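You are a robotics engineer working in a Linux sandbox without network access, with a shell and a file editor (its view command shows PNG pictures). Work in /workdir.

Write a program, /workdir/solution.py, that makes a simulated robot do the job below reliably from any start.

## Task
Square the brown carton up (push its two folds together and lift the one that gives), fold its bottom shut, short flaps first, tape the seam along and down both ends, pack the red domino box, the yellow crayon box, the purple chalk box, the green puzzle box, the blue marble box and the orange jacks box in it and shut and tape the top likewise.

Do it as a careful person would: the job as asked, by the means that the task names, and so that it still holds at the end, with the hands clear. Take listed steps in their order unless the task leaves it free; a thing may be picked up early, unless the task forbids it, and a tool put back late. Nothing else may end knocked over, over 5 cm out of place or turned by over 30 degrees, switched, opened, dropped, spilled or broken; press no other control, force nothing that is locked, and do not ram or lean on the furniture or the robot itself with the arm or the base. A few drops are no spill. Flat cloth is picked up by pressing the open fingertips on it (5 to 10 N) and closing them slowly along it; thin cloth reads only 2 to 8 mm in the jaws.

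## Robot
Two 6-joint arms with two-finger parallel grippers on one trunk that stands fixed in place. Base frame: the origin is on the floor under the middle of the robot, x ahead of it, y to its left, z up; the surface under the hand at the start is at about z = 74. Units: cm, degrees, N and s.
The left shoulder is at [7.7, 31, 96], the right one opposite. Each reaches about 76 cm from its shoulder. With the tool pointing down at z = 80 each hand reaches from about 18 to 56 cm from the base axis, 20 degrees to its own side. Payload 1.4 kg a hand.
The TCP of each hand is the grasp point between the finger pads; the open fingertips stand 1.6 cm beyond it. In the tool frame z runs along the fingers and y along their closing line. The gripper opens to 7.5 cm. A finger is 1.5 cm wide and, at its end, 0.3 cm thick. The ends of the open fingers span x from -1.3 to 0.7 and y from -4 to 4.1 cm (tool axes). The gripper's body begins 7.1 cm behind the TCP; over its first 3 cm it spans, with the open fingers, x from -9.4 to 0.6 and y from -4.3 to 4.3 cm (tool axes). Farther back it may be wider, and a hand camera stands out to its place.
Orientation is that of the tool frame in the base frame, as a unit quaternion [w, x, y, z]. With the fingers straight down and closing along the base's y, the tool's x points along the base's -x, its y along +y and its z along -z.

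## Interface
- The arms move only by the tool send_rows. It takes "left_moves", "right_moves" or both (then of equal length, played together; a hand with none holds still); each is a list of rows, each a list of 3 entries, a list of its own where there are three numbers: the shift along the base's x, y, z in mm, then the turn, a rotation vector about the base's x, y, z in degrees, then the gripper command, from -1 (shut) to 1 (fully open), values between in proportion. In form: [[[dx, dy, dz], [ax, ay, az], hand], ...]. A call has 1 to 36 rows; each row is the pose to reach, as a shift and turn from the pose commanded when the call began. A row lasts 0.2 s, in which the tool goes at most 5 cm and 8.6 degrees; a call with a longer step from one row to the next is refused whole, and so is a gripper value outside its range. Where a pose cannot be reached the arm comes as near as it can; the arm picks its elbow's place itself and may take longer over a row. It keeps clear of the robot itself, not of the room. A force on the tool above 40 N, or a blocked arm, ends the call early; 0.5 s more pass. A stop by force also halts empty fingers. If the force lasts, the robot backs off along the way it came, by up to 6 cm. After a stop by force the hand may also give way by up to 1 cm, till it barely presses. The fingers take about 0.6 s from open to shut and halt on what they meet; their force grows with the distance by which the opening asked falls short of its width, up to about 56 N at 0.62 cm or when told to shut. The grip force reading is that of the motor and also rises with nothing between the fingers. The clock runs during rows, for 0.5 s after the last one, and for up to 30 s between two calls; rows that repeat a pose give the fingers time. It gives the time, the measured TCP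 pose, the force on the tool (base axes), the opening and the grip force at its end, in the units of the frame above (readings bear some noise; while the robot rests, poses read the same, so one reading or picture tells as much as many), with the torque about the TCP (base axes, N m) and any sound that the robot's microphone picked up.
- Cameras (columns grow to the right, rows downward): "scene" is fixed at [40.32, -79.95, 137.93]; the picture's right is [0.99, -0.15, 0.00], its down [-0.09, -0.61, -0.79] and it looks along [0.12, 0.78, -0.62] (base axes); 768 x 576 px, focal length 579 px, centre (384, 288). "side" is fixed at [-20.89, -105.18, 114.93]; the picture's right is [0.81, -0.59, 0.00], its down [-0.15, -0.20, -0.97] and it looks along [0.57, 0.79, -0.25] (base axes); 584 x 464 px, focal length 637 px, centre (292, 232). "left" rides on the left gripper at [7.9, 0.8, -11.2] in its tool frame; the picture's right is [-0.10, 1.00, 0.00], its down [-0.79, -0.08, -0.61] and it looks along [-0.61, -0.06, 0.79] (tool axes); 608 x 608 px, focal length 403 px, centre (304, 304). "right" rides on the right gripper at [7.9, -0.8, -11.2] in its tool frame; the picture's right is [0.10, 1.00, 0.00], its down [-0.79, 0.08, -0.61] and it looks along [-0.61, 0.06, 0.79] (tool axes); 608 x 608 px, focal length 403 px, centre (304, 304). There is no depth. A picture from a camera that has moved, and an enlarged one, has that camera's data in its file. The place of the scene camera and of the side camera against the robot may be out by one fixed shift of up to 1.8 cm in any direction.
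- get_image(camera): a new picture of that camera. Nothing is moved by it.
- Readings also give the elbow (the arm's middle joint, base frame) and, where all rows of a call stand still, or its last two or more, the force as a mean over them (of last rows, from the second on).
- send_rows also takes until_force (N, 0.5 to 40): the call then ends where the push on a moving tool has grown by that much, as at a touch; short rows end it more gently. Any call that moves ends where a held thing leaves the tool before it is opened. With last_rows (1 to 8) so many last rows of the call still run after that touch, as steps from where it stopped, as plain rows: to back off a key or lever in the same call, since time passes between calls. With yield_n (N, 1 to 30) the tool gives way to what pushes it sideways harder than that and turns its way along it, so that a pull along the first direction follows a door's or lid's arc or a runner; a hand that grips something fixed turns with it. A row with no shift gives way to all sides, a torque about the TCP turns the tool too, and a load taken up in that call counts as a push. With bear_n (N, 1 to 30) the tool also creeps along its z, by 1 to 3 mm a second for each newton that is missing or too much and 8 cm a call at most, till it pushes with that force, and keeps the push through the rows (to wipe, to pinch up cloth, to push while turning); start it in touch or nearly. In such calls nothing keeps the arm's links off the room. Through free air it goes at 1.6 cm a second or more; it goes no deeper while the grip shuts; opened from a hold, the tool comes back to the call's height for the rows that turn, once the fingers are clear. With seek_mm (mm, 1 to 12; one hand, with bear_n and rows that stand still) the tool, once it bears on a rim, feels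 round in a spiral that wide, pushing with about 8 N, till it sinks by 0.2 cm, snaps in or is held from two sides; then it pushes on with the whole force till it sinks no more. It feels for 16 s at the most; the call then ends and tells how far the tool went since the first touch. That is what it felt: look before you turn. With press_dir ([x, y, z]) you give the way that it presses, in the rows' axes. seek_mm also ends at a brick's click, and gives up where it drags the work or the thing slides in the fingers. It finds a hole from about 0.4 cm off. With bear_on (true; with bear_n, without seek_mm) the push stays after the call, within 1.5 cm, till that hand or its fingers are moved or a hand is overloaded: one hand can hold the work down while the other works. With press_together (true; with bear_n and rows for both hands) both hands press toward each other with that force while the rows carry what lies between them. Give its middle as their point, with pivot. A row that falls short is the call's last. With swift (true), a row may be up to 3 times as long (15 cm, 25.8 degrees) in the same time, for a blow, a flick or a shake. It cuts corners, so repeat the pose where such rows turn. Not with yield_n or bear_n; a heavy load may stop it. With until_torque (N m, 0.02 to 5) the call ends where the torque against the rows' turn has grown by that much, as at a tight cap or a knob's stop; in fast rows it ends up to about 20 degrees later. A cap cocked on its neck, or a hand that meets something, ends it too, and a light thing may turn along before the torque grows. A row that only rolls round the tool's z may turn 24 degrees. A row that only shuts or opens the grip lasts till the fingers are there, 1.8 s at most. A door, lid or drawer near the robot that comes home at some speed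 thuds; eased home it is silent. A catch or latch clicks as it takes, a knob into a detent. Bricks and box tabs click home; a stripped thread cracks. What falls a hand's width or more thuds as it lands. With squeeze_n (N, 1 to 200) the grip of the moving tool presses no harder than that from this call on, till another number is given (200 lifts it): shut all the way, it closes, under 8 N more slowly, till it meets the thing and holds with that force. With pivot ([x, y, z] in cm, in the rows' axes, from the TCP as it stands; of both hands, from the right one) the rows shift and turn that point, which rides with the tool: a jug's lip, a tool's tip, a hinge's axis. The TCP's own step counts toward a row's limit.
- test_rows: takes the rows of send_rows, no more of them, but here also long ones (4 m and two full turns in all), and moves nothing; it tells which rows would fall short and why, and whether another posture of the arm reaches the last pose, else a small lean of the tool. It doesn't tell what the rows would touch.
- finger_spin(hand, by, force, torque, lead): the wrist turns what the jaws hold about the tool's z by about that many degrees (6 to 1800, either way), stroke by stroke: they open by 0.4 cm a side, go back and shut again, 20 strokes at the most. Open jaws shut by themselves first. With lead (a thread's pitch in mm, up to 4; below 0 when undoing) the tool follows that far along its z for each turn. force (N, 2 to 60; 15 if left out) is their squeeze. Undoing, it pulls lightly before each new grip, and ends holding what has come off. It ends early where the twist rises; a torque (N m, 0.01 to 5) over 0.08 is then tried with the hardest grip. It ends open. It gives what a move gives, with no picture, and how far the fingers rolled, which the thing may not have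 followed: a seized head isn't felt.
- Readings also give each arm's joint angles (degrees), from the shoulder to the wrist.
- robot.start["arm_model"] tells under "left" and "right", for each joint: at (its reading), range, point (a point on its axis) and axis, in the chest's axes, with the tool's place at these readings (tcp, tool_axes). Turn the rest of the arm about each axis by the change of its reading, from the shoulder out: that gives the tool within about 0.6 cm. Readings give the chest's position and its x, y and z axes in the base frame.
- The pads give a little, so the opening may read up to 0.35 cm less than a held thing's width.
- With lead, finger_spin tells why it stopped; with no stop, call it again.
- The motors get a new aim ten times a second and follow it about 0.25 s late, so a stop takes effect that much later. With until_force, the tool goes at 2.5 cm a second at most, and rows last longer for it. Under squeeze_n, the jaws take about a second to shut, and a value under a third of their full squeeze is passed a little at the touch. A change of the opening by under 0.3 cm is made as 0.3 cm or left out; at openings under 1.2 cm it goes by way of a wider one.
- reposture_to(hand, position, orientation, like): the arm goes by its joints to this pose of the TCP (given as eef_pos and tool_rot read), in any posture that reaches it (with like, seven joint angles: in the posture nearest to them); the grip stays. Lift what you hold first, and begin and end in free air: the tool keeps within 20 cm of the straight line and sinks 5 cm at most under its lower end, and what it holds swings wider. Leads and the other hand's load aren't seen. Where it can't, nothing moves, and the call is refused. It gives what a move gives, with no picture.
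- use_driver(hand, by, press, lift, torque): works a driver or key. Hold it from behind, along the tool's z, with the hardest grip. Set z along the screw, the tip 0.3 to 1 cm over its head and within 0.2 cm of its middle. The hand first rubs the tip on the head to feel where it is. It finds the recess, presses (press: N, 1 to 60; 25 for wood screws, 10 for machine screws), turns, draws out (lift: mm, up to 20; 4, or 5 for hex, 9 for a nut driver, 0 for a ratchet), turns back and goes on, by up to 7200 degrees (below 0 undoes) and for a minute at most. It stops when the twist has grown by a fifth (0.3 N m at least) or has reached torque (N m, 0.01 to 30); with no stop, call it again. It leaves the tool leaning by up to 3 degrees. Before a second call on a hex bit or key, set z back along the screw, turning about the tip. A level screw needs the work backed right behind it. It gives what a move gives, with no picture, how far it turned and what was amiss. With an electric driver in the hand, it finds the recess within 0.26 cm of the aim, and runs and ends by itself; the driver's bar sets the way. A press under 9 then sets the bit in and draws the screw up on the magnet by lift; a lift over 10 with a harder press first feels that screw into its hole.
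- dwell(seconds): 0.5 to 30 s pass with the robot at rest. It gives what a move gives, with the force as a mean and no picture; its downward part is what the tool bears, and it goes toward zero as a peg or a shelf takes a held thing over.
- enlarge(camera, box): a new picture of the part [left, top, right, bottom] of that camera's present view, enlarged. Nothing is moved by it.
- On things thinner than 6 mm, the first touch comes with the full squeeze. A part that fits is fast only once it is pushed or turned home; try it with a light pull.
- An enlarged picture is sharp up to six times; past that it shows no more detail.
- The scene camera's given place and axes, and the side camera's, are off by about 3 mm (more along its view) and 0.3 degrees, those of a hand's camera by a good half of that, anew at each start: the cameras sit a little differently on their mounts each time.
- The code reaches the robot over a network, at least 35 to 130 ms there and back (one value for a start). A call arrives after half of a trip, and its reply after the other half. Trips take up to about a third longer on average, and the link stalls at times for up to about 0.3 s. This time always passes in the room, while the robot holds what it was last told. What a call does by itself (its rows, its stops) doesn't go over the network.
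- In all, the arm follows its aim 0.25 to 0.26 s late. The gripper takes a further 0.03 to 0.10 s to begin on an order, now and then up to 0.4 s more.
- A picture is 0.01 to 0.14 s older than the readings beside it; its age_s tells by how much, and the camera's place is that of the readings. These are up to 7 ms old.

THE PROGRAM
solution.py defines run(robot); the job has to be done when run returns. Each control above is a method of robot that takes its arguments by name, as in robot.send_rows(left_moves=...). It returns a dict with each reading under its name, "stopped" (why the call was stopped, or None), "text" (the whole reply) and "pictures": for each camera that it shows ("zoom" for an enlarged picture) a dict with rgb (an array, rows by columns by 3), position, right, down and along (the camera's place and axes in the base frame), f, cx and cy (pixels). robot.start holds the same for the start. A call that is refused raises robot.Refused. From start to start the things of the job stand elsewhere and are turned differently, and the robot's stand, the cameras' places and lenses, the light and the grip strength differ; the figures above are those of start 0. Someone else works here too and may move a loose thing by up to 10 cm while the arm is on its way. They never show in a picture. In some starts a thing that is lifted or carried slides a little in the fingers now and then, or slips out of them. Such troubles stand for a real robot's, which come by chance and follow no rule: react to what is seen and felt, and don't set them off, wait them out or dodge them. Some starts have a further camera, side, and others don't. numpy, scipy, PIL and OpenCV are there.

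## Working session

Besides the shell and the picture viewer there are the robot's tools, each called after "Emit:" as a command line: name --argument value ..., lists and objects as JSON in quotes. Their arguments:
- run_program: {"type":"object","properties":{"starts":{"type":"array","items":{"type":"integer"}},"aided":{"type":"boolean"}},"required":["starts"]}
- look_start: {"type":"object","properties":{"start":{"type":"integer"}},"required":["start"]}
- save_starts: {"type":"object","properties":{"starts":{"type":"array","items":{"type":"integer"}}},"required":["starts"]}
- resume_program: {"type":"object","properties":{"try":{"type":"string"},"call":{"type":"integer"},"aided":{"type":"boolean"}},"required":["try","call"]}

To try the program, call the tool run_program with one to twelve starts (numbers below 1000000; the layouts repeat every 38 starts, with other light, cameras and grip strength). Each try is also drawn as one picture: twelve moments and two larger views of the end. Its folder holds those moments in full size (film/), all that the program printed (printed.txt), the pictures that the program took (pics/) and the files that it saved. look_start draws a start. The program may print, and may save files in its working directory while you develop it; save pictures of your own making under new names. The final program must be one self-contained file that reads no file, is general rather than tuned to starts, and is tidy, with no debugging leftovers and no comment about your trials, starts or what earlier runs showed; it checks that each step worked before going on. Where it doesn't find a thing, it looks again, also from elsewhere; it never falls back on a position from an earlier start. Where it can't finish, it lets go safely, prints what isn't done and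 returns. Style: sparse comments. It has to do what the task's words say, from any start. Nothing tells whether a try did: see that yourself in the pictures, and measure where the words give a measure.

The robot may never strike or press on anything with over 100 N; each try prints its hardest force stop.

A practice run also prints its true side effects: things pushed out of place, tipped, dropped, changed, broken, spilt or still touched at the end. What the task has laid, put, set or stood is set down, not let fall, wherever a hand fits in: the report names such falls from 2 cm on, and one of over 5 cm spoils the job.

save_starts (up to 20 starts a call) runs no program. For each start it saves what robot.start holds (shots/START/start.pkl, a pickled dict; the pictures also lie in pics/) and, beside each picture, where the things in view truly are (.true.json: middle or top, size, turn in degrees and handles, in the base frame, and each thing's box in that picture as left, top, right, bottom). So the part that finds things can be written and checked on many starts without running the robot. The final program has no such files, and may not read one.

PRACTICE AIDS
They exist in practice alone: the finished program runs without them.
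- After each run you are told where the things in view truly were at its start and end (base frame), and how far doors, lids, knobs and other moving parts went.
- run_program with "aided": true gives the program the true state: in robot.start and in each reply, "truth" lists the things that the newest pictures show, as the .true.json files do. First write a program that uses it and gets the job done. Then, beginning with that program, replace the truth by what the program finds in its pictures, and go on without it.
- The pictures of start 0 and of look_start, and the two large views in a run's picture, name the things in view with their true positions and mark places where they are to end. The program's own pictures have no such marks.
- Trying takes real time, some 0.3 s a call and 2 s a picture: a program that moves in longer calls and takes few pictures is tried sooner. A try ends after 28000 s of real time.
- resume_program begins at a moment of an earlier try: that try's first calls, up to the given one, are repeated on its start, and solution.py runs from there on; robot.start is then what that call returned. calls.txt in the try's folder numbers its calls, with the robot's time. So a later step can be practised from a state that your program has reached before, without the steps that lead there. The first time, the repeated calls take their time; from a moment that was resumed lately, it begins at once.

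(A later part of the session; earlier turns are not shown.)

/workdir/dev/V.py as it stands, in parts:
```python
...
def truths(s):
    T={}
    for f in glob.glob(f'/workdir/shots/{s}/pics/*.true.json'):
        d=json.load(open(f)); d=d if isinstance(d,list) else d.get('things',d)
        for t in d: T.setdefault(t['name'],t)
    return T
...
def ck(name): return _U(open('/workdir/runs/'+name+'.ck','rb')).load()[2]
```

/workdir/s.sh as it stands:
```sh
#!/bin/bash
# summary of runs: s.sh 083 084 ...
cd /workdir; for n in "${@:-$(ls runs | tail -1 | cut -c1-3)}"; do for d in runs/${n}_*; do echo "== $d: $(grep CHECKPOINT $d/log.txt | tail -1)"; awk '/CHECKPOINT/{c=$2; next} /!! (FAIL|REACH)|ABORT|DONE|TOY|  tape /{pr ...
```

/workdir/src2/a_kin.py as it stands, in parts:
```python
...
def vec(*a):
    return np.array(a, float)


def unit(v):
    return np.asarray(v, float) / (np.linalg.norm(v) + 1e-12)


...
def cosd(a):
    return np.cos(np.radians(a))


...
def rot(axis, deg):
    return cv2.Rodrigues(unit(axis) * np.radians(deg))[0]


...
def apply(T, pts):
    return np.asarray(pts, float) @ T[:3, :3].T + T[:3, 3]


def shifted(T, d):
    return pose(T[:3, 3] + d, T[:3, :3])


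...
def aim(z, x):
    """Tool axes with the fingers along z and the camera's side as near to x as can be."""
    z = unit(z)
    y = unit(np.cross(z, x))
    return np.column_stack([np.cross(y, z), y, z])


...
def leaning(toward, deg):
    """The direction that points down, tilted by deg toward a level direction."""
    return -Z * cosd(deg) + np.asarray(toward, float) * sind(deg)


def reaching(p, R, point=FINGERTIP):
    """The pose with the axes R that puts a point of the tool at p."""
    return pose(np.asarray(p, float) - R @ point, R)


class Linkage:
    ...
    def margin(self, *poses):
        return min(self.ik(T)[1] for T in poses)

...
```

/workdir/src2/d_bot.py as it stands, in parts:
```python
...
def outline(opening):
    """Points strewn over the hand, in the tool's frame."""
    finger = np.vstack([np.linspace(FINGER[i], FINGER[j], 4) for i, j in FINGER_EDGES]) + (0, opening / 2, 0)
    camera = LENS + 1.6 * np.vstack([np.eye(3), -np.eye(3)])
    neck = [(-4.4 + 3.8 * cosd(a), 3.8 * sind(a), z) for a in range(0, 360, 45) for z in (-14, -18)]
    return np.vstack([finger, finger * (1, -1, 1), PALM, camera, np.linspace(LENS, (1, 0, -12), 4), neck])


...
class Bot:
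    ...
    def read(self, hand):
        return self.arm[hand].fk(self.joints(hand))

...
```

Emit:
run_program --starts '[66,67,68,71,72,73,74,75]' --aided true

```text
start 66: the program ran to its end; ended at 2436 s after 1629 calls; force stops 0; side effects: none; picture: runs/134_start66/film.png
truly, at the start (base frame, cm): brown carton middle [50.1, -8.5, 74.2], turned -105.0 degrees; red domino box middle [41.0, 20.7, 75.7], turned -34.0 degrees; brown carton inside top [46.2, -7.4, 81.8], turned -105.0 degrees; yellow crayon box middle [51.9, 18.2, 75.1], turned -89.0 degrees; purple chalk box middle [71.7, 28.0, 75.3], turned -96.0 degrees; green puzzle box middle [65.1, 7.8, 75.8], turned -74.0 degrees; blue marble box middle [63.1, 36.6, 75.8], turned 146.0 degrees; orange jacks box middle [51.9, 34.2, 75.5], turned -167.0 degrees; brown carton front bottom flap middle [42.0, -6.3, 74.2], turned to 0.0 degrees (shut 90.0, open 0.0); brown carton left bottom flap middle [43.3, -3.0, 74.8], turned to 0.0 degrees (shut 90.0, open 0.0); brown carton back bottom flap middle [38.0, -20.7, 75.1], turned to 0.0 degrees (shut 90.0, open 0.0); brown carton right bottom flap middle [37.5, -24.2, 74.4], turned to -0.0 degrees (shut 90.0, open 0.0); brown carton left wall middle [51.0, -5.1, 74.8], turned to 2.0 degrees (shut 90.0, open 0.0); brown carton back wall middle [46.1, -22.9, 75.1], turned to 178.0 degrees (shut 90.0, open 0.0); brown carton right wall middle [45.2, -26.3, 74.4], turned to 2.0 degrees (shut 90.0, open 0.0); brown carton left top flap middle [58.7, -7.2, 74.8], turned to 0.0 degrees (shut 90.0, open 0.0)
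truly, at the end (base frame, cm): brown carton middle [52.4, -13.2, 78.7], turned -90.0 degrees; red domino box middle [41.6, -17.3, 76.4], turned 89.0 degrees; brown carton inside top [44.8, -13.2, 74.8], turned -90.0 degrees; yellow crayon box middle [48.3, -17.6, 75.8], turned 88.0 degrees; purple chalk box middle [47.6, -8.6, 76.0], turned -89.0 degrees; green puzzle box middle [41.3, -8.2, 76.5], turned 93.0 degrees; blue marble box middle [47.8, -13.5, 78.9], turned -86.0 degrees; orange jacks box middle [41.1, -13.2, 79.7], turned -90.0 degrees; brown carton left top flap middle [44.6, -5.5, 82.9], turned to 90.0 degrees (shut 90.0, open 0.0); brown carton left wall middle [44.7, -1.7, 78.7], turned to 92.4 degrees (shut 90.0, open 0.0); brown carton right top flap middle [44.9, -20.2, 82.9], turned to 90.0 degrees (shut 90.0, open 0.0); brown carton right wall middle [44.8, -24.0, 78.7], turned to 92.4 degrees (shut 90.0, open 0.0); brown carton back top flap middle [40.9, -12.6, 83.3], turned to 90.2 degrees (shut 90.0, open 0.0); brown carton back wall middle [37.1, -12.6, 78.7], turned to 87.6 degrees (shut 90.0, open 0.0); brown carton left bottom flap middle [44.6, -5.5, 74.5], turned to 89.7 degrees (shut 90.0, open 0.0); brown carton right bottom flap middle [44.9, -20.2, 74.5], turned to 89.7 degrees (shut 90.0, open 0.0)
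truly, parts that move: brown carton front bottom flap turns from 90 (shut) to 0 (open) degrees: 0 at the start, -1.5 to 90.3 on the way, 90 at the end; brown carton left bottom flap turns from 90 (shut) to 0 (open) degrees: 0 at the start, -0.2 to 126.2 on the way, 89.7 at the end; brown carton back bottom flap turns from 90 (shut) to 0 (open) degrees: 0 at the start, -0.8 to 90.3 on the way, 90 at the end; brown carton right bottom flap turns from 90 (shut) to 0 (open) degrees: -0 at the start, -0 to 125.9 on the way, 89.7 at the end; brown carton left wall turns from 90 (shut) to 0 (open) degrees: 2 at the start, 2 to 135 on the way, 92.4 at the end; brown carton back wall turns from 90 (shut) to 0 (open) degrees: 178 at the start, 55.1 to 178 on the way, 87.6 at the end; brown carton right wall turns from 90 (shut) to 0 (open) degrees: 2 at the start, 2 to 135 on the way, 92.4 at the end; brown carton left top flap turns from 90 (shut) to 0 (open) degrees: 0 at the start, 0 to 125.8 on the way, 90 at the end

start 67: the program ran to its end; ended at 2060 s after 1403 calls; force stops 0; side effects: none; picture: runs/134_start67/film.png
truly, at the start (base frame, cm): brown carton middle [37.5, -14.9, 74.2], turned -106.0 degrees; red domino box middle [21.9, 5.6, 75.7], turned 97.0 degrees; brown carton inside top [33.7, -13.8, 81.8], turned -106.0 degrees; yellow crayon box middle [43.9, 15.7, 75.1], turned -47.0 degrees; purple chalk box middle [62.1, 5.5, 75.3], turned 147.0 degrees; green puzzle box middle [57.7, 16.4, 75.8], turned 170.0 degrees; blue marble box middle [43.7, 27.6, 75.8], turned -130.0 degrees; orange jacks box middle [33.4, 15.6, 75.5], turned -104.0 degrees; brown carton left wall middle [38.5, -11.5, 74.8], turned to 2.0 degrees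 (shut 90.0, open 0.0); brown carton front bottom flap middle [29.5, -12.5, 74.2], turned to 0.0 degrees (shut 90.0, open 0.0); brown carton left bottom flap middle [30.8, -9.3, 74.8], turned to 0.0 degrees (shut 90.0, open 0.0); brown carton front top flap middle [45.5, -17.3, 74.2], turned to 0.0 degrees (shut 90.0, open 0.0); brown carton left top flap middle [46.2, -13.8, 74.8], turned to 0.0 degrees (shut 90.0, open 0.0); brown carton back wall middle [33.3, -29.3, 75.1], turned to 178.0 degrees (shut 90.0, open 0.0); brown carton back bottom flap middle [25.2, -26.9, 75.1], turned to 0.0 degrees (shut 90.0, open 0.0); brown carton back top flap middle [41.3, -31.7, 75.1], turned to 0.0 degrees (shut 90.0, open 0.0)
truly, at the end (base frame, cm): brown carton middle [51.0, -12.6, 78.7], turned -89.0 degrees; red domino box middle [40.7, -17.5, 76.4], turned -91.0 degrees; brown carton inside top [43.3, -12.7, 74.8], turned -89.0 degrees; yellow crayon box middle [47.4, -17.3, 75.8], turned 87.0 degrees; purple chalk box middle [46.7, -8.3, 76.0], turned -88.0 degrees; green puzzle box middle [40.0, -8.2, 76.5], turned 90.0 degrees; blue marble box middle [47.0, -13.4, 78.9], turned -85.0 degrees; orange jacks box middle [40.3, -13.1, 79.7], turned -88.0 degrees; red tape gun middle [47.1, -60.9, 76.9], turned 3.0 degrees; brown carton left wall middle [43.1, -1.4, 78.7], turned to 90.6 degrees (shut 90.0, open 0.0); brown carton left top flap middle [43.2, -5.3, 82.9], turned to 90.0 degrees (shut 90.0, open 0.0); brown carton right wall middle [43.4, -23.8, 78.7], turned to 90.6 degrees (shut 90.0, open 0.0); brown carton back top flap middle [39.4, -12.6, 83.3], turned to 90.1 degrees (shut 90.0, open 0.0); brown carton back wall middle [35.6, -12.7, 78.7], turned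 to 89.4 degrees (shut 90.0, open 0.0); brown carton right top flap middle [43.5, -20.0, 82.9], turned to 90.0 degrees (shut 90.0, open 0.0); brown carton left bottom flap middle [43.2, -5.3, 74.5], turned to 89.7 degrees (shut 90.0, open 0.0)
truly, parts that move: brown carton left wall turns from 90 (shut) to 0 (open) degrees: 2 at the start, 2 to 134.9 on the way, 90.6 at the end; brown carton front bottom flap turns from 90 (shut) to 0 (open) degrees: 0 at the start, -1.3 to 90.3 on the way, 90 at the end; brown carton left bottom flap turns from 90 (shut) to 0 (open) degrees: 0 at the start, 0 to 123.9 on the way, 89.7 at the end; brown carton front top flap turns from 90 (shut) to 0 (open) degrees: 0 at the start, -12.2 to 90.3 on the way, 90.3 at the end; brown carton left top flap turns from 90 (shut) to 0 (open) degrees: 0 at the start, 0 to 125.8 on the way, 90 at the end; brown carton back wall turns from 90 (shut) to 0 (open) degrees: 178 at the start, 45.1 to 178 on the way, 89.4 at the end; brown carton back bottom flap turns from 90 (shut) to 0 (open) degrees: 0 at the start, -1.7 to 90.3 on the way, 90 at the end; brown carton back top flap turns from 90 (shut) to 0 (open) degrees: 0 at the start, -12 to 90.3 on the way, 90.1 at the end

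start 68: the program ran to its end; ended at 2402 s after 1602 calls; force stops 0; side effects: none; picture: runs/134_start68/film.png
truly, at the start (base frame, cm): brown carton middle [38.4, -3.7, 74.2], turned -40.0 degrees; red domino box middle [32.3, 16.1, 75.7], turned 139.0 degrees; brown carton inside top [35.9, -6.7, 81.8], turned -40.0 degrees; yellow crayon box middle [44.8, 14.4, 75.1], turned -30.0 degrees; purple chalk box middle [59.6, 14.4, 75.3], turned 128.0 degrees; green puzzle box middle [57.9, 36.7, 75.8], turned 145.0 degrees; blue marble box middle [43.3, 25.3, 75.8], turned -179.0 degrees; orange jacks box middle [65.6, 24.7, 75.5], turned 62.0 degrees; brown carton left bottom flap middle [30.6, -7.6, 74.8], turned to 0.0 degrees (shut 90.0, open 0.0); brown carton front bottom flap middle [33.1, -10.1, 74.2], turned to 0.0 degrees (shut 90.0, open 0.0); brown carton left wall middle [35.7, -1.4, 74.8], turned to 2.0 degrees (shut 90.0, open 0.0); brown carton left top flap middle [40.8, 4.7, 74.8], turned to 0.0 degrees (shut 90.0, open 0.0); brown carton front top flap middle [43.8, 2.8, 74.2], turned to 0.0 degrees (shut 90.0, open 0.0); brown carton back bottom flap middle [44.7, -19.7, 75.1], turned to 0.0 degrees (shut 90.0, open 0.0); brown carton back wall middle [50.0, -13.2, 75.1], turned to 178.0 degrees (shut 90.0, open 0.0); brown carton right bottom flap middle [47.6, -21.6, 74.4], turned to -0.0 degrees (shut 90.0, open 0.0)
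truly, at the end (base frame, cm): brown carton middle [50.8, -13.3, 78.7], turned -90.0 degrees; red domino box middle [40.0, -17.8, 76.4], turned 89.0 degrees; brown carton inside top [43.2, -13.3, 74.8], turned -90.0 degrees; yellow crayon box middle [46.7, -17.9, 75.8], turned -92.0 degrees; purple chalk box middle [46.3, -8.9, 76.0], turned -90.0 degrees; green puzzle box middle [39.2, -8.1, 76.5], turned 91.0 degrees; blue marble box middle [46.7, -13.6, 78.9], turned -86.0 degrees; orange jacks box middle [39.8, -13.3, 79.7], turned 90.0 degrees; brown carton left top flap middle [42.9, -5.6, 82.9], turned to 90.0 degrees (shut 90.0, open 0.0); brown carton left wall middle [43.1, -1.8, 78.7], turned to 92.4 degrees (shut 90.0, open 0.0); brown carton back top flap middle [39.3, -12.7, 83.3], turned to 90.1 degrees (shut 90.0, open 0.0); brown carton left bottom flap middle [42.9, -5.6, 74.5], turned to 89.7 degrees (shut 90.0, open 0.0); brown carton back wall middle [35.5, -12.8, 78.7], turned to 87.6 degrees (shut 90.0, open 0.0); brown carton front top flap middle [47.0, -13.3, 83.3], turned to 90.3 degrees (shut 90.0, open 0.0); red tape gun middle [42.0, -52.6, 76.9], turned 14.0 degrees; brown carton back bottom flap middle [39.3, -12.7, 74.2], turned to 90.0 degrees (shut 90.0, open 0.0)
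truly, parts that move: brown carton left bottom flap turns from 90 (shut) to 0 (open) degrees: 0 at the start, 0 to 120.5 on the way, 89.7 at the end; brown carton front bottom flap turns from 90 (shut) to 0 (open) degrees: 0 at the start, -1.3 to 90.3 on the way, 90 at the end; brown carton left wall turns from 90 (shut) to 0 (open) degrees: 2 at the start, 2 to 135 on the way, 92.4 at the end; brown carton left top flap turns from 90 (shut) to 0 (open) degrees: 0 at the start, -1 to 124 on the way, 90 at the end; brown carton front top flap turns from 90 (shut) to 0 (open) degrees: 0 at the start, -11.6 to 90.3 on the way, 90.3 at the end; brown carton back bottom flap turns from 90 (shut) to 0 (open) degrees: 0 at the start, -1 to 90.3 on the way, 90 at the end; brown carton back wall turns from 90 (shut) to 0 (open) degrees: 178 at the start, 45 to 178 on the way, 87.6 at the end; brown carton right bottom flap turns from 90 (shut) to 0 (open) degrees: -0 at the start, -0 to 124.1 on the way, 89.7 at the end

start 71: the program ran to its end; ended at 1304 s after 817 calls; force stops 0; side effects: none; picture: runs/134_start71/film.png
truly, at the start (base frame, cm): brown carton middle [41.8, -28.6, 74.2], turned -60.0 degrees; red domino box middle [44.7, 4.5, 75.7], turned -100.0 degrees; brown carton inside top [38.3, -30.5, 81.8], turned -60.0 degrees; yellow crayon box middle [73.3, 3.1, 75.1], turned 129.0 degrees; purple chalk box middle [62.6, -22.1, 75.3], turned -111.0 degrees; green puzzle box middle [40.2, -7.3, 75.8], turned -25.0 degrees; blue marble box middle [61.0, 13.6, 75.8], turned -173.0 degrees; orange jacks box middle [59.2, -6.2, 75.5], turned 59.0 degrees; brown carton left bottom flap middle [33.1, -29.5, 74.8], turned to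 0.0 degrees (shut 90.0, open 0.0); brown carton left wall middle [40.0, -25.5, 74.8], turned to 2.0 degrees (shut 90.0, open 0.0); brown carton front bottom flap middle [34.5, -32.7, 74.2], turned to 0.0 degrees (shut 90.0, open 0.0); pink gift tray middle [50.0, 52.8, 76.5], turned -90.0 degrees; brown carton left top flap middle [47.0, -21.6, 74.8], turned to 0.0 degrees (shut 90.0, open 0.0); brown carton front top flap middle [49.0, -24.4, 74.2], turned to 0.0 degrees (shut 90.0, open 0.0); brown carton back bottom flap middle [41.9, -45.7, 75.1], turned to 0.0 degrees (shut 90.0, open 0.0); brown carton back wall middle [49.2, -41.6, 75.1], turned to 178.0 degrees (shut 90.0, open 0.0)
truly, at the end (base frame, cm): brown carton middle [32.1, -26.3, 78.7], turned 91.0 degrees; red domino box middle [43.2, -21.7, 76.4], turned 91.0 degrees; brown carton inside top [39.7, -26.2, 74.8], turned 91.0 degrees; yellow crayon box middle [73.3, 3.1, 75.1], turned 129.0 degrees; purple chalk box middle [53.8, 9.9, 75.3], turned -90.0 degrees; green puzzle box middle [33.5, 10.7, 75.8], turned -90.0 degrees; blue marble box middle [61.0, 13.6, 75.8], turned -173.0 degrees; orange jacks box middle [45.0, 10.6, 75.5], turned 20.0 degrees; brown carton right top flap middle [39.6, -15.1, 86.7], turned to -0.0 degrees (shut 90.0, open 0.0); brown carton front top flap middle [32.1, -26.3, 87.1], turned to 0.4 degrees (shut 90.0, open 0.0); brown carton right wall middle [39.6, -15.1, 78.7], turned to 90.3 degrees (shut 90.0, open 0.0); brown carton left top flap middle [39.9, -37.5, 86.7], turned to 0.0 degrees (shut 90.0, open 0.0); brown carton back top flap middle [47.1, -26.2, 87.1], turned to 4.8 degrees (shut 90.0, open 0.0); brown carton right bottom flap middle [39.6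, -18.9, 74.6], turned to 89.9 degrees (shut 90.0, open 0.0); brown carton front bottom flap middle [35.9, -26.3, 74.2], turned to 90.2 degrees (shut 90.0, open 0.0); brown carton left wall middle [39.9, -37.5, 78.7], turned to 90.3 degrees (shut 90.0, open 0.0)
truly, parts that move: brown carton left bottom flap turns from 90 (shut) to 0 (open) degrees: 0 at the start, 0 to 125.5 on the way, 89.9 at the end; brown carton left wall turns from 90 (shut) to 0 (open) degrees: 2 at the start, 2 to 135 on the way, 90.3 at the end; brown carton front bottom flap turns from 90 (shut) to 0 (open) degrees: 0 at the start, -1.5 to 90.3 on the way, 90.2 at the end; brown carton left top flap turns from 90 (shut) to 0 (open) degrees: 0 at the start, 0 to 0 on the way, 0 at the end; brown carton front top flap turns from 90 (shut) to 0 (open) degrees: 0 at the start, -0.5 to 0.7 on the way, 0.4 at the end; brown carton back bottom flap turns from 90 (shut) to 0 (open) degrees: 0 at the start, 0 to 90.3 on the way, 90.2 at the end; brown carton back wall turns from 90 (shut) to 0 (open) degrees: 178 at the start, 55.7 to 178 on the way, 89.7 at the end; brown carton back top flap turns from 90 (shut) to 0 (open) degrees: 0 at the start, -0.1 to 18.6 on the way, 4.8 at the end

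start 72: the program ran to its end; ended at 2185 s after 1401 calls; force stops 0; side effects: none; picture: runs/134_start72/film.png
truly, at the start (base frame, cm): brown carton middle [43.6, -15.3, 74.2], turned -93.0 degrees; red domino box middle [33.1, 4.8, 75.7], turned -121.0 degrees; brown carton inside top [39.7, -15.1, 81.8], turned -93.0 degrees; yellow crayon box middle [59.0, 6.5, 75.1], turned 13.0 degrees; purple chalk box middle [47.9, 6.7, 75.3], turned -111.0 degrees; green puzzle box middle [39.4, 20.4, 75.8], turned 97.0 degrees; blue marble box middle [30.3, 19.4, 75.8], turned -144.0 degrees; orange jacks box middle [53.2, 23.8, 75.5], turned 31.0 degrees; brown carton back bottom flap middle [34.4, -29.8, 75.1], turned to 0.0 degrees (shut 90.0, open 0.0); brown carton back wall middle [42.8, -30.3, 75.1], turned to 178.0 degrees (shut 90.0, open 0.0); brown carton front bottom flap middle [35.2, -14.9, 74.2], turned to 0.0 degrees (shut 90.0, open 0.0); brown carton left bottom flap middle [35.8, -11.4, 74.8], turned to 0.0 degrees (shut 90.0, open 0.0); brown carton right bottom flap middle [34.6, -33.4, 74.4], turned to -0.0 degrees (shut 90.0, open 0.0); brown carton left wall middle [43.8, -11.8, 74.8], turned to 2.0 degrees (shut 90.0, open 0.0); brown carton right wall middle [42.6, -33.8, 74.4], turned to 2.0 degrees (shut 90.0, open 0.0); brown carton back top flap middle [51.2, -30.8, 75.1], turned to 0.0 degrees (shut 90.0, open 0.0)
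truly, at the end (base frame, cm): brown carton middle [51.3, -13.1, 78.7], turned -92.0 degrees; red domino box middle [40.2, -17.8, 76.4], turned 97.0 degrees; brown carton inside top [43.6, -12.8, 74.8], turned -92.0 degrees; yellow crayon box middle [46.9, -17.3, 75.8], turned -93.0 degrees; purple chalk box middle [46.4, -7.9, 76.1], turned -85.0 degrees; green puzzle box middle [39.7, -6.8, 76.5], turned -103.0 degrees; blue marble box middle [46.5, -13.6, 78.9], turned -92.0 degrees; orange jacks box middle [39.8, -12.4, 79.7], turned 86.0 degrees; red tape gun middle [55.4, -60.5, 76.9], turned 30.0 degrees; brown carton left top flap middle [43.8, -5.4, 82.9], turned to 90.0 degrees (shut 90.0, open 0.0); brown carton back top flap middle [39.8, -12.5, 83.3], turned to 90.2 degrees (shut 90.0, open 0.0); brown carton left wall middle [44.0, -1.6, 78.7], turned to 90.6 degrees (shut 90.0, open 0.0); brown carton back wall middle [35.9, -12.4, 78.7], turned to 89.4 degrees (shut 90.0, open 0.0); brown carton front top flap middle [47.5, -13.0, 83.3], turned to 90.3 degrees (shut 90.0, open 0.0); brown carton right top flap middle [43.4, -20.1, 82.9], turned to 90.0 degrees (shut 90.0, open 0.0); brown carton left bottom flap middle [43.8, -5.4, 74.5], turned to 89.7 degrees (shut 90.0, open 0.0)
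truly, parts that move: brown carton back bottom flap turns from 90 (shut) to 0 (open) degrees: 0 at the start, -1 to 90.3 on the way, 90 at the end; brown carton back wall turns from 90 (shut) to 0 (open) degrees: 178 at the start, 54.2 to 178 on the way, 89.4 at the end; brown carton front bottom flap turns from 90 (shut) to 0 (open) degrees: 0 at the start, -1.5 to 90.3 on the way, 90 at the end; brown carton left bottom flap turns from 90 (shut) to 0 (open) degrees: 0 at the start, 0 to 117 on the way, 89.7 at the end; brown carton right bottom flap turns from 90 (shut) to 0 (open) degrees: -0 at the start, -0 to 127.8 on the way, 89.7 at the end; brown carton left wall turns from 90 (shut) to 0 (open) degrees: 2 at the start, 2 to 135 on the way, 90.6 at the end; brown carton right wall turns from 90 (shut) to 0 (open) degrees: 2 at the start, 2 to 135 on the way, 90.6 at the end; brown carton back top flap turns from 90 (shut) to 0 (open) degrees: 0 at the start, -1.7 to 90.3 on the way, 90.2 at the end

start 73: the program ran to its end; ended at 2110 s after 1383 calls; force stops 0; side effects: none; picture: runs/134_start73/film.png
truly, at the start (base frame, cm): brown carton middle [46.8, -29.0, 74.2], turned -109.0 degrees; red domino box middle [31.4, -2.0, 75.7], turned 18.0 degrees; brown carton inside top [43.1, -27.8, 81.8], turned -109.0 degrees; yellow crayon box middle [62.4, 18.3, 75.1], turned -65.0 degrees; purple chalk box middle [63.7, -3.5, 75.3], turned 107.0 degrees; green puzzle box middle [43.3, -8.4, 75.8], turned -168.0 degrees; blue marble box middle [48.7, 11.2, 75.8], turned 54.0 degrees; orange jacks box middle [34.8, 16.9, 75.5], turned 83.0 degrees; pink gift tray middle [45.0, 52.8, 76.5], turned -90.0 degrees; brown carton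 front bottom flap middle [38.9, -26.3, 74.2], turned to 0.0 degrees (shut 90.0, open 0.0); brown carton left bottom flap middle [40.4, -23.1, 74.8], turned to 0.0 degrees (shut 90.0, open 0.0); brown carton back bottom flap middle [34.1, -40.6, 75.1], turned to 0.0 degrees (shut 90.0, open 0.0); brown carton left wall middle [47.9, -25.7, 74.8], turned to 2.0 degrees (shut 90.0, open 0.0); brown carton right bottom flap middle [33.3, -44.0, 74.4], turned to -0.0 degrees (shut 90.0, open 0.0); brown carton back wall middle [42.0, -43.2, 75.1], turned to 178.0 degrees (shut 90.0, open 0.0); brown carton right wall middle [40.9, -46.6, 74.4], turned to 2.0 degrees (shut 90.0, open 0.0)
truly, at the end (base frame, cm): brown carton middle [51.3, -12.6, 78.7], turned -89.0 degrees; red domino box middle [40.2, -17.0, 76.4], turned -91.0 degrees; brown carton inside top [43.7, -12.7, 74.8], turned -89.0 degrees; yellow crayon box middle [46.9, -16.5, 75.8], turned -92.0 degrees; purple chalk box middle [47.4, -7.6, 76.1], turned 87.0 degrees; green puzzle box middle [40.1, -7.9, 76.5], turned -89.0 degrees; blue marble box middle [46.4, -13.5, 78.9], turned 92.0 degrees; orange jacks box middle [39.8, -12.3, 79.7], turned 91.0 degrees; brown carton right top flap middle [43.8, -19.9, 82.9], turned to 90.0 degrees (shut 90.0, open 0.0); brown carton right wall middle [43.7, -23.7, 78.7], turned to 91.4 degrees (shut 90.0, open 0.0); brown carton back top flap middle [39.8, -12.4, 83.3], turned to 90.1 degrees (shut 90.0, open 0.0); brown carton front top flap middle [47.5, -12.7, 83.3], turned to 90.3 degrees (shut 90.0, open 0.0); brown carton back wall middle [36.0, -12.4, 78.7], turned to 88.6 degrees (shut 90.0, open 0.0); brown carton right bottom flap middle [43.8, -19.9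, 74.5], turned to 89.7 degrees (shut 90.0, open 0.0); brown carton left top flap middle [43.5, -5.2, 82.9], turned to 90.0 degrees (shut 90.0, open 0.0); brown carton back bottom flap middle [39.8, -12.4, 74.2], turned to 90.0 degrees (shut 90.0, open 0.0)
truly, parts that move: brown carton front bottom flap turns from 90 (shut) to 0 (open) degrees: 0 at the start, -1.5 to 90.3 on the way, 90 at the end; brown carton left bottom flap turns from 90 (shut) to 0 (open) degrees: 0 at the start, 0 to 121.1 on the way, 89.7 at the end; brown carton back bottom flap turns from 90 (shut) to 0 (open) degrees: 0 at the start, -1.7 to 90.3 on the way, 90 at the end; brown carton left wall turns from 90 (shut) to 0 (open) degrees: 2 at the start, 2 to 135 on the way, 91.4 at the end; brown carton right bottom flap turns from 90 (shut) to 0 (open) degrees: -0 at the start, -0 to 122.5 on the way, 89.7 at the end; brown carton back wall turns from 90 (shut) to 0 (open) degrees: 178 at the start, 59.8 to 178 on the way, 88.6 at the end; brown carton right wall turns from 90 (shut) to 0 (open) degrees: 2 at the start, 2 to 135 on the way, 91.4 at the end; brown carton left top flap turns from 90 (shut) to 0 (open) degrees: 0 at the start, -1.5 to 125.8 on the way, 90 at the end

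start 74: the program ran to its end; ended at 2397 s after 1517 calls; force stops 0; side effects: none; picture: runs/134_start74/film.png
truly, at the start (base frame, cm): brown carton middle [44.6, -26.9, 74.2], turned -66.0 degrees; red domino box middle [41.6, 11.4, 75.7], turned -14.0 degrees; brown carton inside top [41.0, -28.6, 81.8], turned -66.0 degrees; yellow crayon box middle [48.7, -1.6, 75.1], turned -42.0 degrees; purple chalk box middle [71.3, -13.4, 75.3], turned -4.0 degrees; green puzzle box middle [56.4, 12.0, 75.8], turned 67.0 degrees; blue marble box middle [59.4, -9.7, 75.8], turned -174.0 degrees; orange jacks box middle [74.3, 7.8, 75.5], turned 28.0 degrees; brown carton left bottom flap middle [35.9, -27.0, 74.8], turned to 0.0 degrees (shut 90.0, open 0.0); brown carton front bottom flap middle [37.0, -30.4, 74.2], turned to 0.0 degrees (shut 90.0, open 0.0); brown carton left wall middle [43.2, -23.7, 74.8], turned to 2.0 degrees (shut 90.0, open 0.0); pink gift tray middle [55.0, 52.8, 76.5], turned -90.0 degrees; brown carton left top flap middle [50.4, -20.4, 74.8], turned to 0.0 degrees (shut 90.0, open 0.0); brown carton back bottom flap middle [43.1, -44.1, 75.1], turned to 0.0 degrees (shut 90.0, open 0.0); brown carton front top flap middle [52.3, -23.5, 74.2], turned to 0.0 degrees (shut 90.0, open 0.0); brown carton back wall middle [50.8, -40.6, 75.1], turned to 178.0 degrees (shut 90.0, open 0.0)
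truly, at the end (base frame, cm): brown carton middle [52.3, -13.0, 78.7], turned -88.0 degrees; red domino box middle [41.3, -17.5, 76.4], turned -91.0 degrees; brown carton inside top [44.6, -13.3, 74.8], turned -88.0 degrees; yellow crayon box middle [48.3, -17.8, 75.8], turned -89.0 degrees; purple chalk box middle [47.5, -8.4, 76.1], turned 94.0 degrees; green puzzle box middle [40.6, -8.1, 76.5], turned 92.0 degrees; blue marble box middle [47.9, -13.7, 78.9], turned -87.0 degrees; orange jacks box middle [41.2, -13.2, 79.7], turned 91.0 degrees; brown carton left top flap middle [44.2, -5.6, 82.9], turned to 90.0 degrees (shut 90.0, open 0.0); brown carton left wall middle [44.2, -1.8, 78.7], turned to 92.4 degrees (shut 90.0, open 0.0); brown carton back top flap middle [40.8, -12.8, 83.3], turned to 90.2 degrees (shut 90.0, open 0.0); brown carton back wall middle [36.9, -12.9, 78.7], turned to 87.6 degrees (shut 90.0, open 0.0); brown carton left bottom flap middle [44.2, -5.6, 74.5], turned to 89.7 degrees (shut 90.0, open 0.0); brown carton front top flap middle [48.5, -13.1, 83.3], turned to 90.3 degrees (shut 90.0, open 0.0); brown carton back bottom flap middle [40.8, -12.8, 74.2], turned to 90.0 degrees (shut 90.0, open 0.0); brown carton right top flap middle [45.0, -20.3, 82.9], turned to 90.0 degrees (shut 90.0, open 0.0)
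truly, parts that move: brown carton left bottom flap turns from 90 (shut) to 0 (open) degrees: 0 at the start, 0 to 117.5 on the way, 89.7 at the end; brown carton front bottom flap turns from 90 (shut) to 0 (open) degrees: 0 at the start, -1.5 to 90.3 on the way, 90 at the end; brown carton left wall turns from 90 (shut) to 0 (open) degrees: 2 at the start, 2 to 135 on the way, 92.4 at the end; brown carton left top flap turns from 90 (shut) to 0 (open) degrees: 0 at the start, -0.8 to 125.8 on the way, 90 at the end; brown carton back bottom flap turns from 90 (shut) to 0 (open) degrees: 0 at the start, -0.8 to 90.3 on the way, 90 at the end; brown carton front top flap turns from 90 (shut) to 0 (open) degrees: 0 at the start, -1.2 to 90.3 on the way, 90.3 at the end; brown carton back wall turns from 90 (shut) to 0 (open) degrees: 178 at the start, 56.2 to 178 on the way, 87.6 at the end; brown carton right bottom flap turns from 90 (shut) to 0 (open) degrees: -0 at the start, -0 to 123.5 on the way, 89.7 at the end

start 75: the program ran to its end; ended at 2162 s after 1420 calls; force stops 0; side effects: none; picture: runs/134_start75/film.png
truly, at the start (base frame, cm): brown carton middle [48.5, -19.5, 74.2], turned -90.0 degrees; red domino box middle [35.8, 23.1, 75.7], turned 4.0 degrees; brown carton inside top [44.5, -19.5, 81.8], turned -90.0 degrees; yellow crayon box middle [63.4, 21.7, 75.1], turned -172.0 degrees; purple chalk box middle [66.4, 1.4, 75.3], turned -144.0 degrees; green puzzle box middle [67.7, 12.2, 75.8], turned 152.0 degrees; blue marble box middle [50.2, 15.6, 75.8], turned -82.0 degrees; orange jacks box middle [47.6, -1.8, 75.5], turned 105.0 degrees; pink gift tray middle [50.0, 57.8, 76.5], turned -90.0 degrees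; brown carton left bottom flap middle [40.5, -16.0, 74.8], turned to 0.0 degrees (shut 90.0, open 0.0); brown carton front bottom flap middle [40.1, -19.5, 74.2], turned to 0.0 degrees (shut 90.0, open 0.0); brown carton back bottom flap middle [40.1, -34.5, 75.1], turned to 0.0 degrees (shut 90.0, open 0.0); brown carton left wall middle [48.5, -16.0, 74.8], turned to 2.0 degrees (shut 90.0, open 0.0); brown carton right bottom flap middle [40.5, -38.0, 74.4], turned to -0.0 degrees (shut 90.0, open 0.0); brown carton back wall middle [48.5, -34.5, 75.1], turned to 178.0 degrees (shut 90.0, open 0.0); brown carton right wall middle [48.5, -38.0, 74.4], turned to 2.0 degrees (shut 90.0, open 0.0)
truly, at the end (base frame, cm): brown carton middle [51.7, -13.0, 78.7], turned -91.0 degrees; red domino box middle [40.1, -17.7, 76.4], turned -90.0 degrees; brown carton inside top [44.0, -12.8, 74.8], turned -91.0 degrees; yellow crayon box middle [47.7, -18.0, 75.8], turned 82.0 degrees; purple chalk box middle [47.5, -8.8, 76.0], turned -92.0 degrees; green puzzle box middle [40.8, -8.7, 76.5], turned -89.0 degrees; blue marble box middle [47.8, -13.6, 78.9], turned -92.0 degrees; orange jacks box middle [41.6, -13.2, 79.7], turned -92.0 degrees; brown carton left top flap middle [44.3, -5.8, 82.9], turned to 90.0 degrees (shut 90.0, open 0.0); brown carton left wall middle [44.2, -2.0, 78.7], turned to 87.5 degrees (shut 90.0, open 0.0); brown carton back top flap middle [40.1, -13.4, 83.3], turned to 90.1 degrees (shut 90.0, open 0.0); brown carton left bottom flap middle [44.3, -5.8, 74.5], turned to 89.7 degrees (shut 90.0, open 0.0); brown carton back wall middle [36.3, -13.3, 78.7], turned to 92.5 degrees (shut 90.0, open 0.0); brown carton front top flap middle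 [47.9, -12.9, 83.3], turned to 90.3 degrees (shut 90.0, open 0.0); brown carton back bottom flap middle [40.1, -13.4, 74.2], turned to 90.0 degrees (shut 90.0, open 0.0); brown carton right top flap middle [43.7, -20.5, 82.9], turned to 90.0 degrees (shut 90.0, open 0.0)
truly, parts that move: brown carton left bottom flap turns from 90 (shut) to 0 (open) degrees: 0 at the start, 0 to 117.9 on the way, 89.7 at the end; brown carton front bottom flap turns from 90 (shut) to 0 (open) degrees: 0 at the start, -1.3 to 90.3 on the way, 90 at the end; brown carton back bottom flap turns from 90 (shut) to 0 (open) degrees: 0 at the start, -1 to 90.3 on the way, 90 at the end; brown carton left wall turns from 90 (shut) to 0 (open) degrees: 2 at the start, 2 to 135 on the way, 87.5 at the end; brown carton right bottom flap turns from 90 (shut) to 0 (open) degrees: -0 at the start, -0 to 127.6 on the way, 89.7 at the end; brown carton back wall turns from 90 (shut) to 0 (open) degrees: 178 at the start, 45 to 178 on the way, 92.5 at the end; brown carton right wall turns from 90 (shut) to 0 (open) degrees: 2 at the start, 2 to 135 on the way, 87.5 at the end; brown carton left top flap turns from 90 (shut) to 0 (open) degrees: 0 at the start, 0 to 125.7 on the way, 90 at the end
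```

```bash
cd /workdir; EX='TOY\|  tape ' ./s.sh 134
```

```text
== runs/134_start66: CHECKPOINT end call 1623 t 2424.8 real 2333
  [green]  !! FAIL approach:1533>travel:933 stopped in row 6 (right hand): the held thing left the tool; the commanded pose is now the measured 
  [orange]  !! FAIL fold_far_flap:2305>turn_in:2291 the fingers have missed the far flap
  [turned2]  !! FAIL strip:1851>travel:933 stopped in row 10 (right hand): the held thing left the tool; the commanded pose is now the measured
  [end]DONE
== runs/134_start67: CHECKPOINT end call 1398 t 2051.9 real 2091
  [end]DONE
== runs/134_start68: CHECKPOINT end call 1596 t 2389.5 real 2352
  [end]DONE
== runs/134_start71: CHECKPOINT red call 769 t 1242.7 real 1123
  [survey]  !! FAIL take:1329>plan:1386 the green has moved
  [red]  !! FAIL move_toy:1518>draw_near:1492 the yellow is out of reach
  [red]  !! FAIL move_toy:1518>draw_near:1492 the yellow is out of reach
  [red]  !! FAIL move_toy:1518>draw_near:1492 the yellow is out of reach
  [red]  !! FAIL move_toy:1518>draw_near:1492 the yellow is out of reach
  [red]  !! FAIL move_toy:1518>draw_near:1492 the yellow is out of reach
  [red]ABORT Failure('the yellow is out of reach') [('main', 2896), ('_persisting', 2873), ('persist', 2640), ('g', 2867), ('<lambda>', 2655), ('pack', 2594), ('move_toy', 1518), ('d
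== runs/134_start72: CHECKPOINT end call 1397 t 2172.1 real 2163
  [survey]  !! FAIL take:1329>plan:1386 the yellow has moved
  [end]DONE
== runs/134_start73: CHECKPOINT end call 1377 t 2094.5 real 2082
  [survey]  !! FAIL take:1329>plan:1386 the red has moved
  [room]  !! FAIL square:1973>raise_fold:2022 the folds do not give
  [half2]  !! FAIL clamp:1626>send:744 right hand would fall short: row 2, 3 (row 2: the arm would meet the robot's body; short by 1.7 cm a
  [end]DONE
== runs/134_start74: CHECKPOINT end call 1510 t 2381.6 real 2249
  [blue]  !! FAIL put:1395>travel:933 stopped in row 15 (left hand): the held thing left the tool; the commanded pose is now the measured 
  [end]DONE
== runs/134_start75: CHECKPOINT end call 1414 t 2150.0 real 2092
  [red]  !! FAIL move_toy:1523>take:1357 stopped in row 5 (left hand): the held thing left the tool; the commanded pose is now the measured o
  [end]DONE
```

```bash
cd /workdir; grep -h "see_shear" runs/134_*/log.txt | cut -c1-170; grep -v "see \|held\|tape" runs/134_start71/log.txt | cut -c1-330 | head -20; cat src2/a_kin.py | sed -n 95,213p
```

```text
  see true_up:2142>see_shear:2126 (41.5,-8.8,-67)->(41.4,-8.8,-67) r-90 w90 n396 sh0.91 sc0.58 v1 | [34.1, -11.4, 86.1] yaw -66.0 tilt 90 wall 88.7 
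  see true_up:2142>see_shear:2126 (45.0,-11.4,-90)->(45.2,-11.6,-91) r-90 w90 n437 sh0.83 sc0.62 v1 | [37.4, -11.2, 86.1] yaw -90.0 tilt 90 wall 89.7 
  see true_up:2142>see_shear:2126 (43.2,-13.2,-89)->(43.2,-13.2,-89) r-90 w90 n364 sh0.83 sc0.51 v1 | [35.7, -12.8, 86.1] yaw -89.0 tilt 90 wall 89.0 
  see true_up:2142>see_shear:2126 (43.4,-12.6,-90)->(43.4,-12.6,-90) r-90 w90 n395 sh0.88 sc0.60 v1 | [35.8, -12.4, 86.1] yaw -90.0 tilt 90 wall 88.4 
  see true_up:2142>see_shear:2126 (43.9,-13.1,-90)->(43.9,-13.1,-90) r-90 w90 n413 sh0.93 sc0.46 v1 | [35.8, -13.2, 86.1] yaw -90.0 tilt 90 wall 89.8 
  see true_up:2142>see_shear:2126 (43.0,-12.9,-90)->(43.0,-12.9,-90) r-90 w90 n375 sh0.92 sc0.69 v1 | [35.8, -13.0, 86.1] yaw -90.0 tilt 90 wall 89.8 
  see true_up:2142>see_shear:2126 (43.6,-12.9,-89)->(43.6,-12.9,-89) r-90 w90 n411 sh0.98 sc0.61 v1 | [36.4, -12.5, 86.1] yaw -89.0 tilt 90 wall 89.3 
  see true_up:2142>see_shear:2126 (45.8,-11.4,-89)->(45.8,-11.4,-89) r-90 w90 n398 sh0.92 sc0.56 v1 | [37.8, -11.4, 86.1] yaw -89.0 tilt 90 wall 89.5 
  see true_up:2142>see_shear:2126 (43.4,-12.5,-90)->(43.4,-12.6,-90) r-90 w90 n386 sh0.85 sc0.54 v1 | [36.6, -12.4, 86.1] yaw -90.0 tilt 90 wall 87.8 
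  found carton 0 (46.3,-34.9,-61) None
  cal sllllllllrrrrrrrrs [0 5 2 1 3 5 1 2 4 1 3 1 2 3 1 2 1 0] (45.8,-34.9,-60) [-0.5  1.   0.2  0.4  0.3  2.7] [-0.  -0.2  0.2  1.3 -1.3 -5.2]
CHECKPOINT cal call 57 t 92.4 real 68
  found gun 0 (67.1,-68.8,-10) ([62.6, -68.7, 76.9], -10.0, 0)
   carton(45.8,-34.9,-60) sign(74.0,-33.7,4) gun(63.0,-68.9,-10)e[ 0.4 -0.2]-0 red(45.1,4.8,80)e[0.4 0.3]-0 yellow(73.8,3.3,129)e[0.5 0.2]-0 purple(63.0,-22.0,69)e[0.4 0.1]0 green(40.6,-7.1,155)e[0.4 0.2]0 blue(61.5,13.9,7)e[0.5 0.3]-0 orange(59.7,-6.0,59)e[0.5 0.2]0
CHECKPOINT survey call 101 t 166.7 real 135
  found green  (33.9,-5.4,-21) ([33.5, -5.6, 75.8], -21.0, 0)
  !! FAIL take:1329>plan:1386 the green has moved
   carton(45.8,-34.9,-60) sign(74.0,-33.7,4) gun(63.0,-68.9,-10)e[ 0.4 -0.2]-0 yellow(73.8,3.3,129)e[0.5 0.2]-0 blue(61.5,13.9,7)e[0.5 0.3]-0 green(33.0,11.0,90)e[-0.5  0.3]-0 red(39.0,23.0,-20)e[-0.5  0.6]0 orange(45.0,11.0,20)e[0.  0.4]-0 purple(54.0,11.0,90)e[-8.6 33.1]21
  spot [ 43. -13.]
CHECKPOINT room call 198 t 342.8 real 261
CHECKPOINT square call 279 t 480.2 real 367
CHECKPOINT stand call 297 t 519.0 real 396
CHECKPOINT half call 502 t 793.1 real 715
CHECKPOINT turned call 573 t 911.4 real 810
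CHECKPOINT upright call 694 t 1109.9 real 1003
  more ['red', 'orange'] {'r': 17.3, 'o': 8.2}
  TOY red [-4.5  3.2  2.4] 1 0
CHECKPOINT red call 769 t 1242.7 real 1123
  !! FAIL move_toy:1518>draw_near:1492 the yellow is out of reach

def shifted(T, d):
    return pose(T[:3, 3] + d, T[:3, :3])


def turned(T, R, about):
    return pose(about + R @ (T[:3, 3] - about), R @ T[:3, :3])


def blend(A, B, t):
    turn = to_rotvec(B[:3, :3] @ A[:3, :3].T)
    return pose(A[:3, 3] + t * (B[:3, 3] - A[:3, 3]), from_rotvec(turn * t) @ A[:3, :3])


def gap(A, B):
    return np.linalg.norm(A[:3, 3] - B[:3, 3]), np.linalg.norm(to_rotvec(B[:3, :3] @ A[:3, :3].T))


def aim(z, x):
    """Tool axes with the fingers along z and the camera's side as near to x as can be."""
    z = unit(z)
    y = unit(np.cross(z, x))
    return np.column_stack([np.cross(y, z), y, z])


def placed(x, y, yaw, z=TABLE):
    return pose((x, y, z), rot(Z, yaw))


def yaw_of(T):
    return atand(T[1, 0], T[0, 0])


def nudged(T, x):
    """The pose after a shift (cm) and a turn (degrees) in its own axes."""
    return T @ pose(x[:3], from_rotvec(x[3:6]))


def leaning(toward, deg):
    """The direction that points down, tilted by deg toward a level direction."""
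    return -Z * cosd(deg) + np.asarray(toward, float) * sind(deg)


def reaching(p, R, point=FINGERTIP):
    """The pose with the axes R that puts a point of the tool at p."""
    return pose(np.asarray(p, float) - R @ point, R)


class Linkage:
    """An arm's kinematics, with the errors of its joints' zeros and of its place."""

    def __init__(self, hand):
        self.side = 1.0 if hand == "left" else -1.0
        self.offset, self.shift = np.zeros(6), np.zeros(3)

    @property
    def base(self):
        return vec(6, 30 * self.side, 96) + self.shift

    def chain(self, q):
        """Shoulder, elbow, wrist pitch joint, wrist centre and the tool's pose."""
        s, q = self.side, q + self.offset
        yaw = rot(Z, -s * q[0])
        shoulder = self.base + 2 * yaw[:, 0]
        elbow = shoulder + UPPER * yaw @ vec(sind(q[1]), 0, cosd(q[1]))
        a = q[1] + q[2] - FORE_BEND
        pitch = elbow + FORE * yaw @ vec(sind(a), 0, cosd(a))
        Rp = yaw @ rot(Y, q[1] + q[2] + q[3] - 180)
        wrist = pitch - WRIST * Rp[:, 2]
        R = Rp @ rot(X, s * (q[4] - 90)) @ rot(Z, s * q[5]) @ DOWN
        return shoulder, elbow, pitch, wrist, pose(wrist + R @ TCP_FROM_WRIST, R)

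    def fk(self, q):
        return self.chain(q)[4]

    def ik(self, T):
        """Joint angles, and their margin in degrees to the nearest limit (negative: out of reach)."""
        s = self.side
        w = T[:3, 3] - T[:3, :3] @ TCP_FROM_WRIST - self.base
        yaw = atand(w[1], w[0])
        M = rot(Z, -yaw) @ T[:3, :3] @ DOWN
        roll = -np.degrees(np.arcsin(np.clip(M[1, 2], -1, 1)))
        pitch, spin = atand(M[0, 2], M[2, 2]), atand(M[1, 0], M[1, 1])
        r, h = np.hypot(w[0], w[1]) - 2 + WRIST * sind(pitch), w[2] + WRIST * cosd(pitch)
        d = np.hypot(r, h)
        bend = np.degrees(np.arccos(np.clip((d * d - UPPER ** 2 - FORE ** 2) / (2 * UPPER * FORE), -1, 1)))
        q2 = atand(r, h) - atand(FORE * sind(bend), UPPER + FORE * cosd(bend))
        q3 = bend + FORE_BEND
        q = vec(-s * yaw, q2, q3, pitch + 180 - q2 - q3, 90 + s * roll, s * spin) - self.offset
        return q, min((q - Q_LOW).min(), (Q_HIGH - q).min(), 6 * (UPPER + FORE - 0.4 - d))

    def margin(self, *poses):
        return min(self.ik(T)[1] for T in poses)

    def give(self, q, force, point):
        """The degrees by which the joints give while they exert this force at a point of the tool."""
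        s = self.side
        shoulder, elbow, pitch, wrist, T = self.chain(q)
        across = rot(Z, -s * q[0])[:, 1]
        axes = [-s * Z, across, across, across, s * np.cross(across, unit(pitch - wrist)), -s * T[:3, 2]]
        places = [self.base, shoulder, elbow, pitch, wrist, wrist]
        torque = np.einsum("ij,ij->i", axes, np.cross(apply(T, point) - places, force)) / 100
        return np.degrees(torque / STIFFNESS)

    def eased(self, T, point=FINGERTIP, margin=3.0):
        """The pose, spun and pitched about a point of the tool by as little as its reach asks for."""
        p, spin = apply(T, point), self.ik(T)[0][5]
        excess = np.clip(spin - np.clip(spin, Q_LOW[5] + margin + 1, Q_HIGH[5] - margin - 1), -14, 14)
        T = turned(T, rot(T[:3, 2], self.side * excess), p)
        across = np.cross(Z, apply(T, -TCP_FROM_WRIST) - self.base)
        best = None
        for deg in sorted(np.arange(-30, 61.0), key=abs):
            U = turned(T, rot(across, -deg), p)
            m = self.margin(U)
            if m >= margin:
                return U
            if best is None or m > best[0] + 0.2:
                best = m, U
        return best[1]
```

```bash
cd /workdir; cat > dev/poke71.py <<'E'
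exec(open('/workdir/dev/V.py').read())
j=ck('134_start71/red'); arm=j.bot.arm['left']; away=unit((vec(73.8,3.3,0)-arm.base)*(1,1,0))
for lean in (42,50,56,62,68,74):
  for spin in (0,40,80,-80,180):
    R=aim(leaning(away,lean),rot(Z,spin)@-away); best=None
    for r in np.arange(66,78,.25):
        p=arm.base*(1,1,0)+r*away+76.2*Z; T=reaching(p,R,vec(.7*cosd(spin),0,1.6))
        if arm.margin(T,shifted(T,2.5*Z))>.5: best=r
    body=apply(T,outline(0.0)[outline(0.0)[:,2]<-3]); print(lean,spin,best,'%.1f'%(body[:,2].min()-74),end=' | ')
  print()
print(np.linalg.norm((vec(73.8,3.3,0)-arm.base)[:2]),arm.base)
import itertools
far=[]
for s in range(38):
    T=truths(s)
    for k,t in T.items():
        if k.endswith(' box'): c=np.array(t['centre']); far.append((round(min(np.hypot(c[0]-6,c[1]-y) for y in (30,-30)),1),s,k[:6],c[:2].tolist()))
print(sorted(far)[-10:])
E
python3 dev/poke71.py
```

```text
42 0 66.25 5.7 | 42 40 67.5 6.0 | 42 80 69.5 5.0 | 42 -80 69.5 5.0 | 42 180 None 2.5 | 
50 0 69.25 3.7 | 50 40 70.5 5.0 | 50 80 72.0 4.2 | 50 -80 72.0 4.2 | 50 180 None 1.1 | 
56 0 71.5 2.1 | 56 40 72.5 3.9 | 56 80 73.5 3.3 | 56 -80 73.5 3.3 | 56 180 None -0.1 | 
62 0 73.0 0.4 | 62 40 74.0 2.8 | 62 80 74.75 2.3 | 62 -80 74.75 2.3 | 62 180 None -1.4 | 
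68 0 74.5 -1.2 | 68 40 75.0 1.6 | 68 80 75.5 1.3 | 68 -80 75.5 1.3 | 68 180 None -2.6 | 
74 0 75.5 -2.7 | 74 40 75.5 0.5 | 74 80 75.75 0.3 | 74 -80 75.75 0.3 | 74 180 None -3.8 | 
72.95506165085827 [ 6.03 30.31 96.7 ]
[(np.float64(66.7), 2, 'purple', [67.1, 3.2]), (np.float64(66.8), 37, 'purple', [66.4, 1.4]), (np.float64(67.1), 17, 'orange', [72.2, 19.3]), (np.float64(67.4), 1, 'orange', [68.6, 4.9]), (np.float64(67.4), 36, 'purple', [71.3, -13.4]), (np.float64(68.6), 2, 'orange', [72.7, 14.0]), (np.float64(69.4), 6, 'orange', [70.3, 3.9]), (np.float64(69.8), 17, 'purple', [72.4, 8.5]), (np.float64(71.8), 36, 'orange', [74.3, 7.8]), (np.float64(72.5), 33, 'yellow', [73.3, 3.1])]
```

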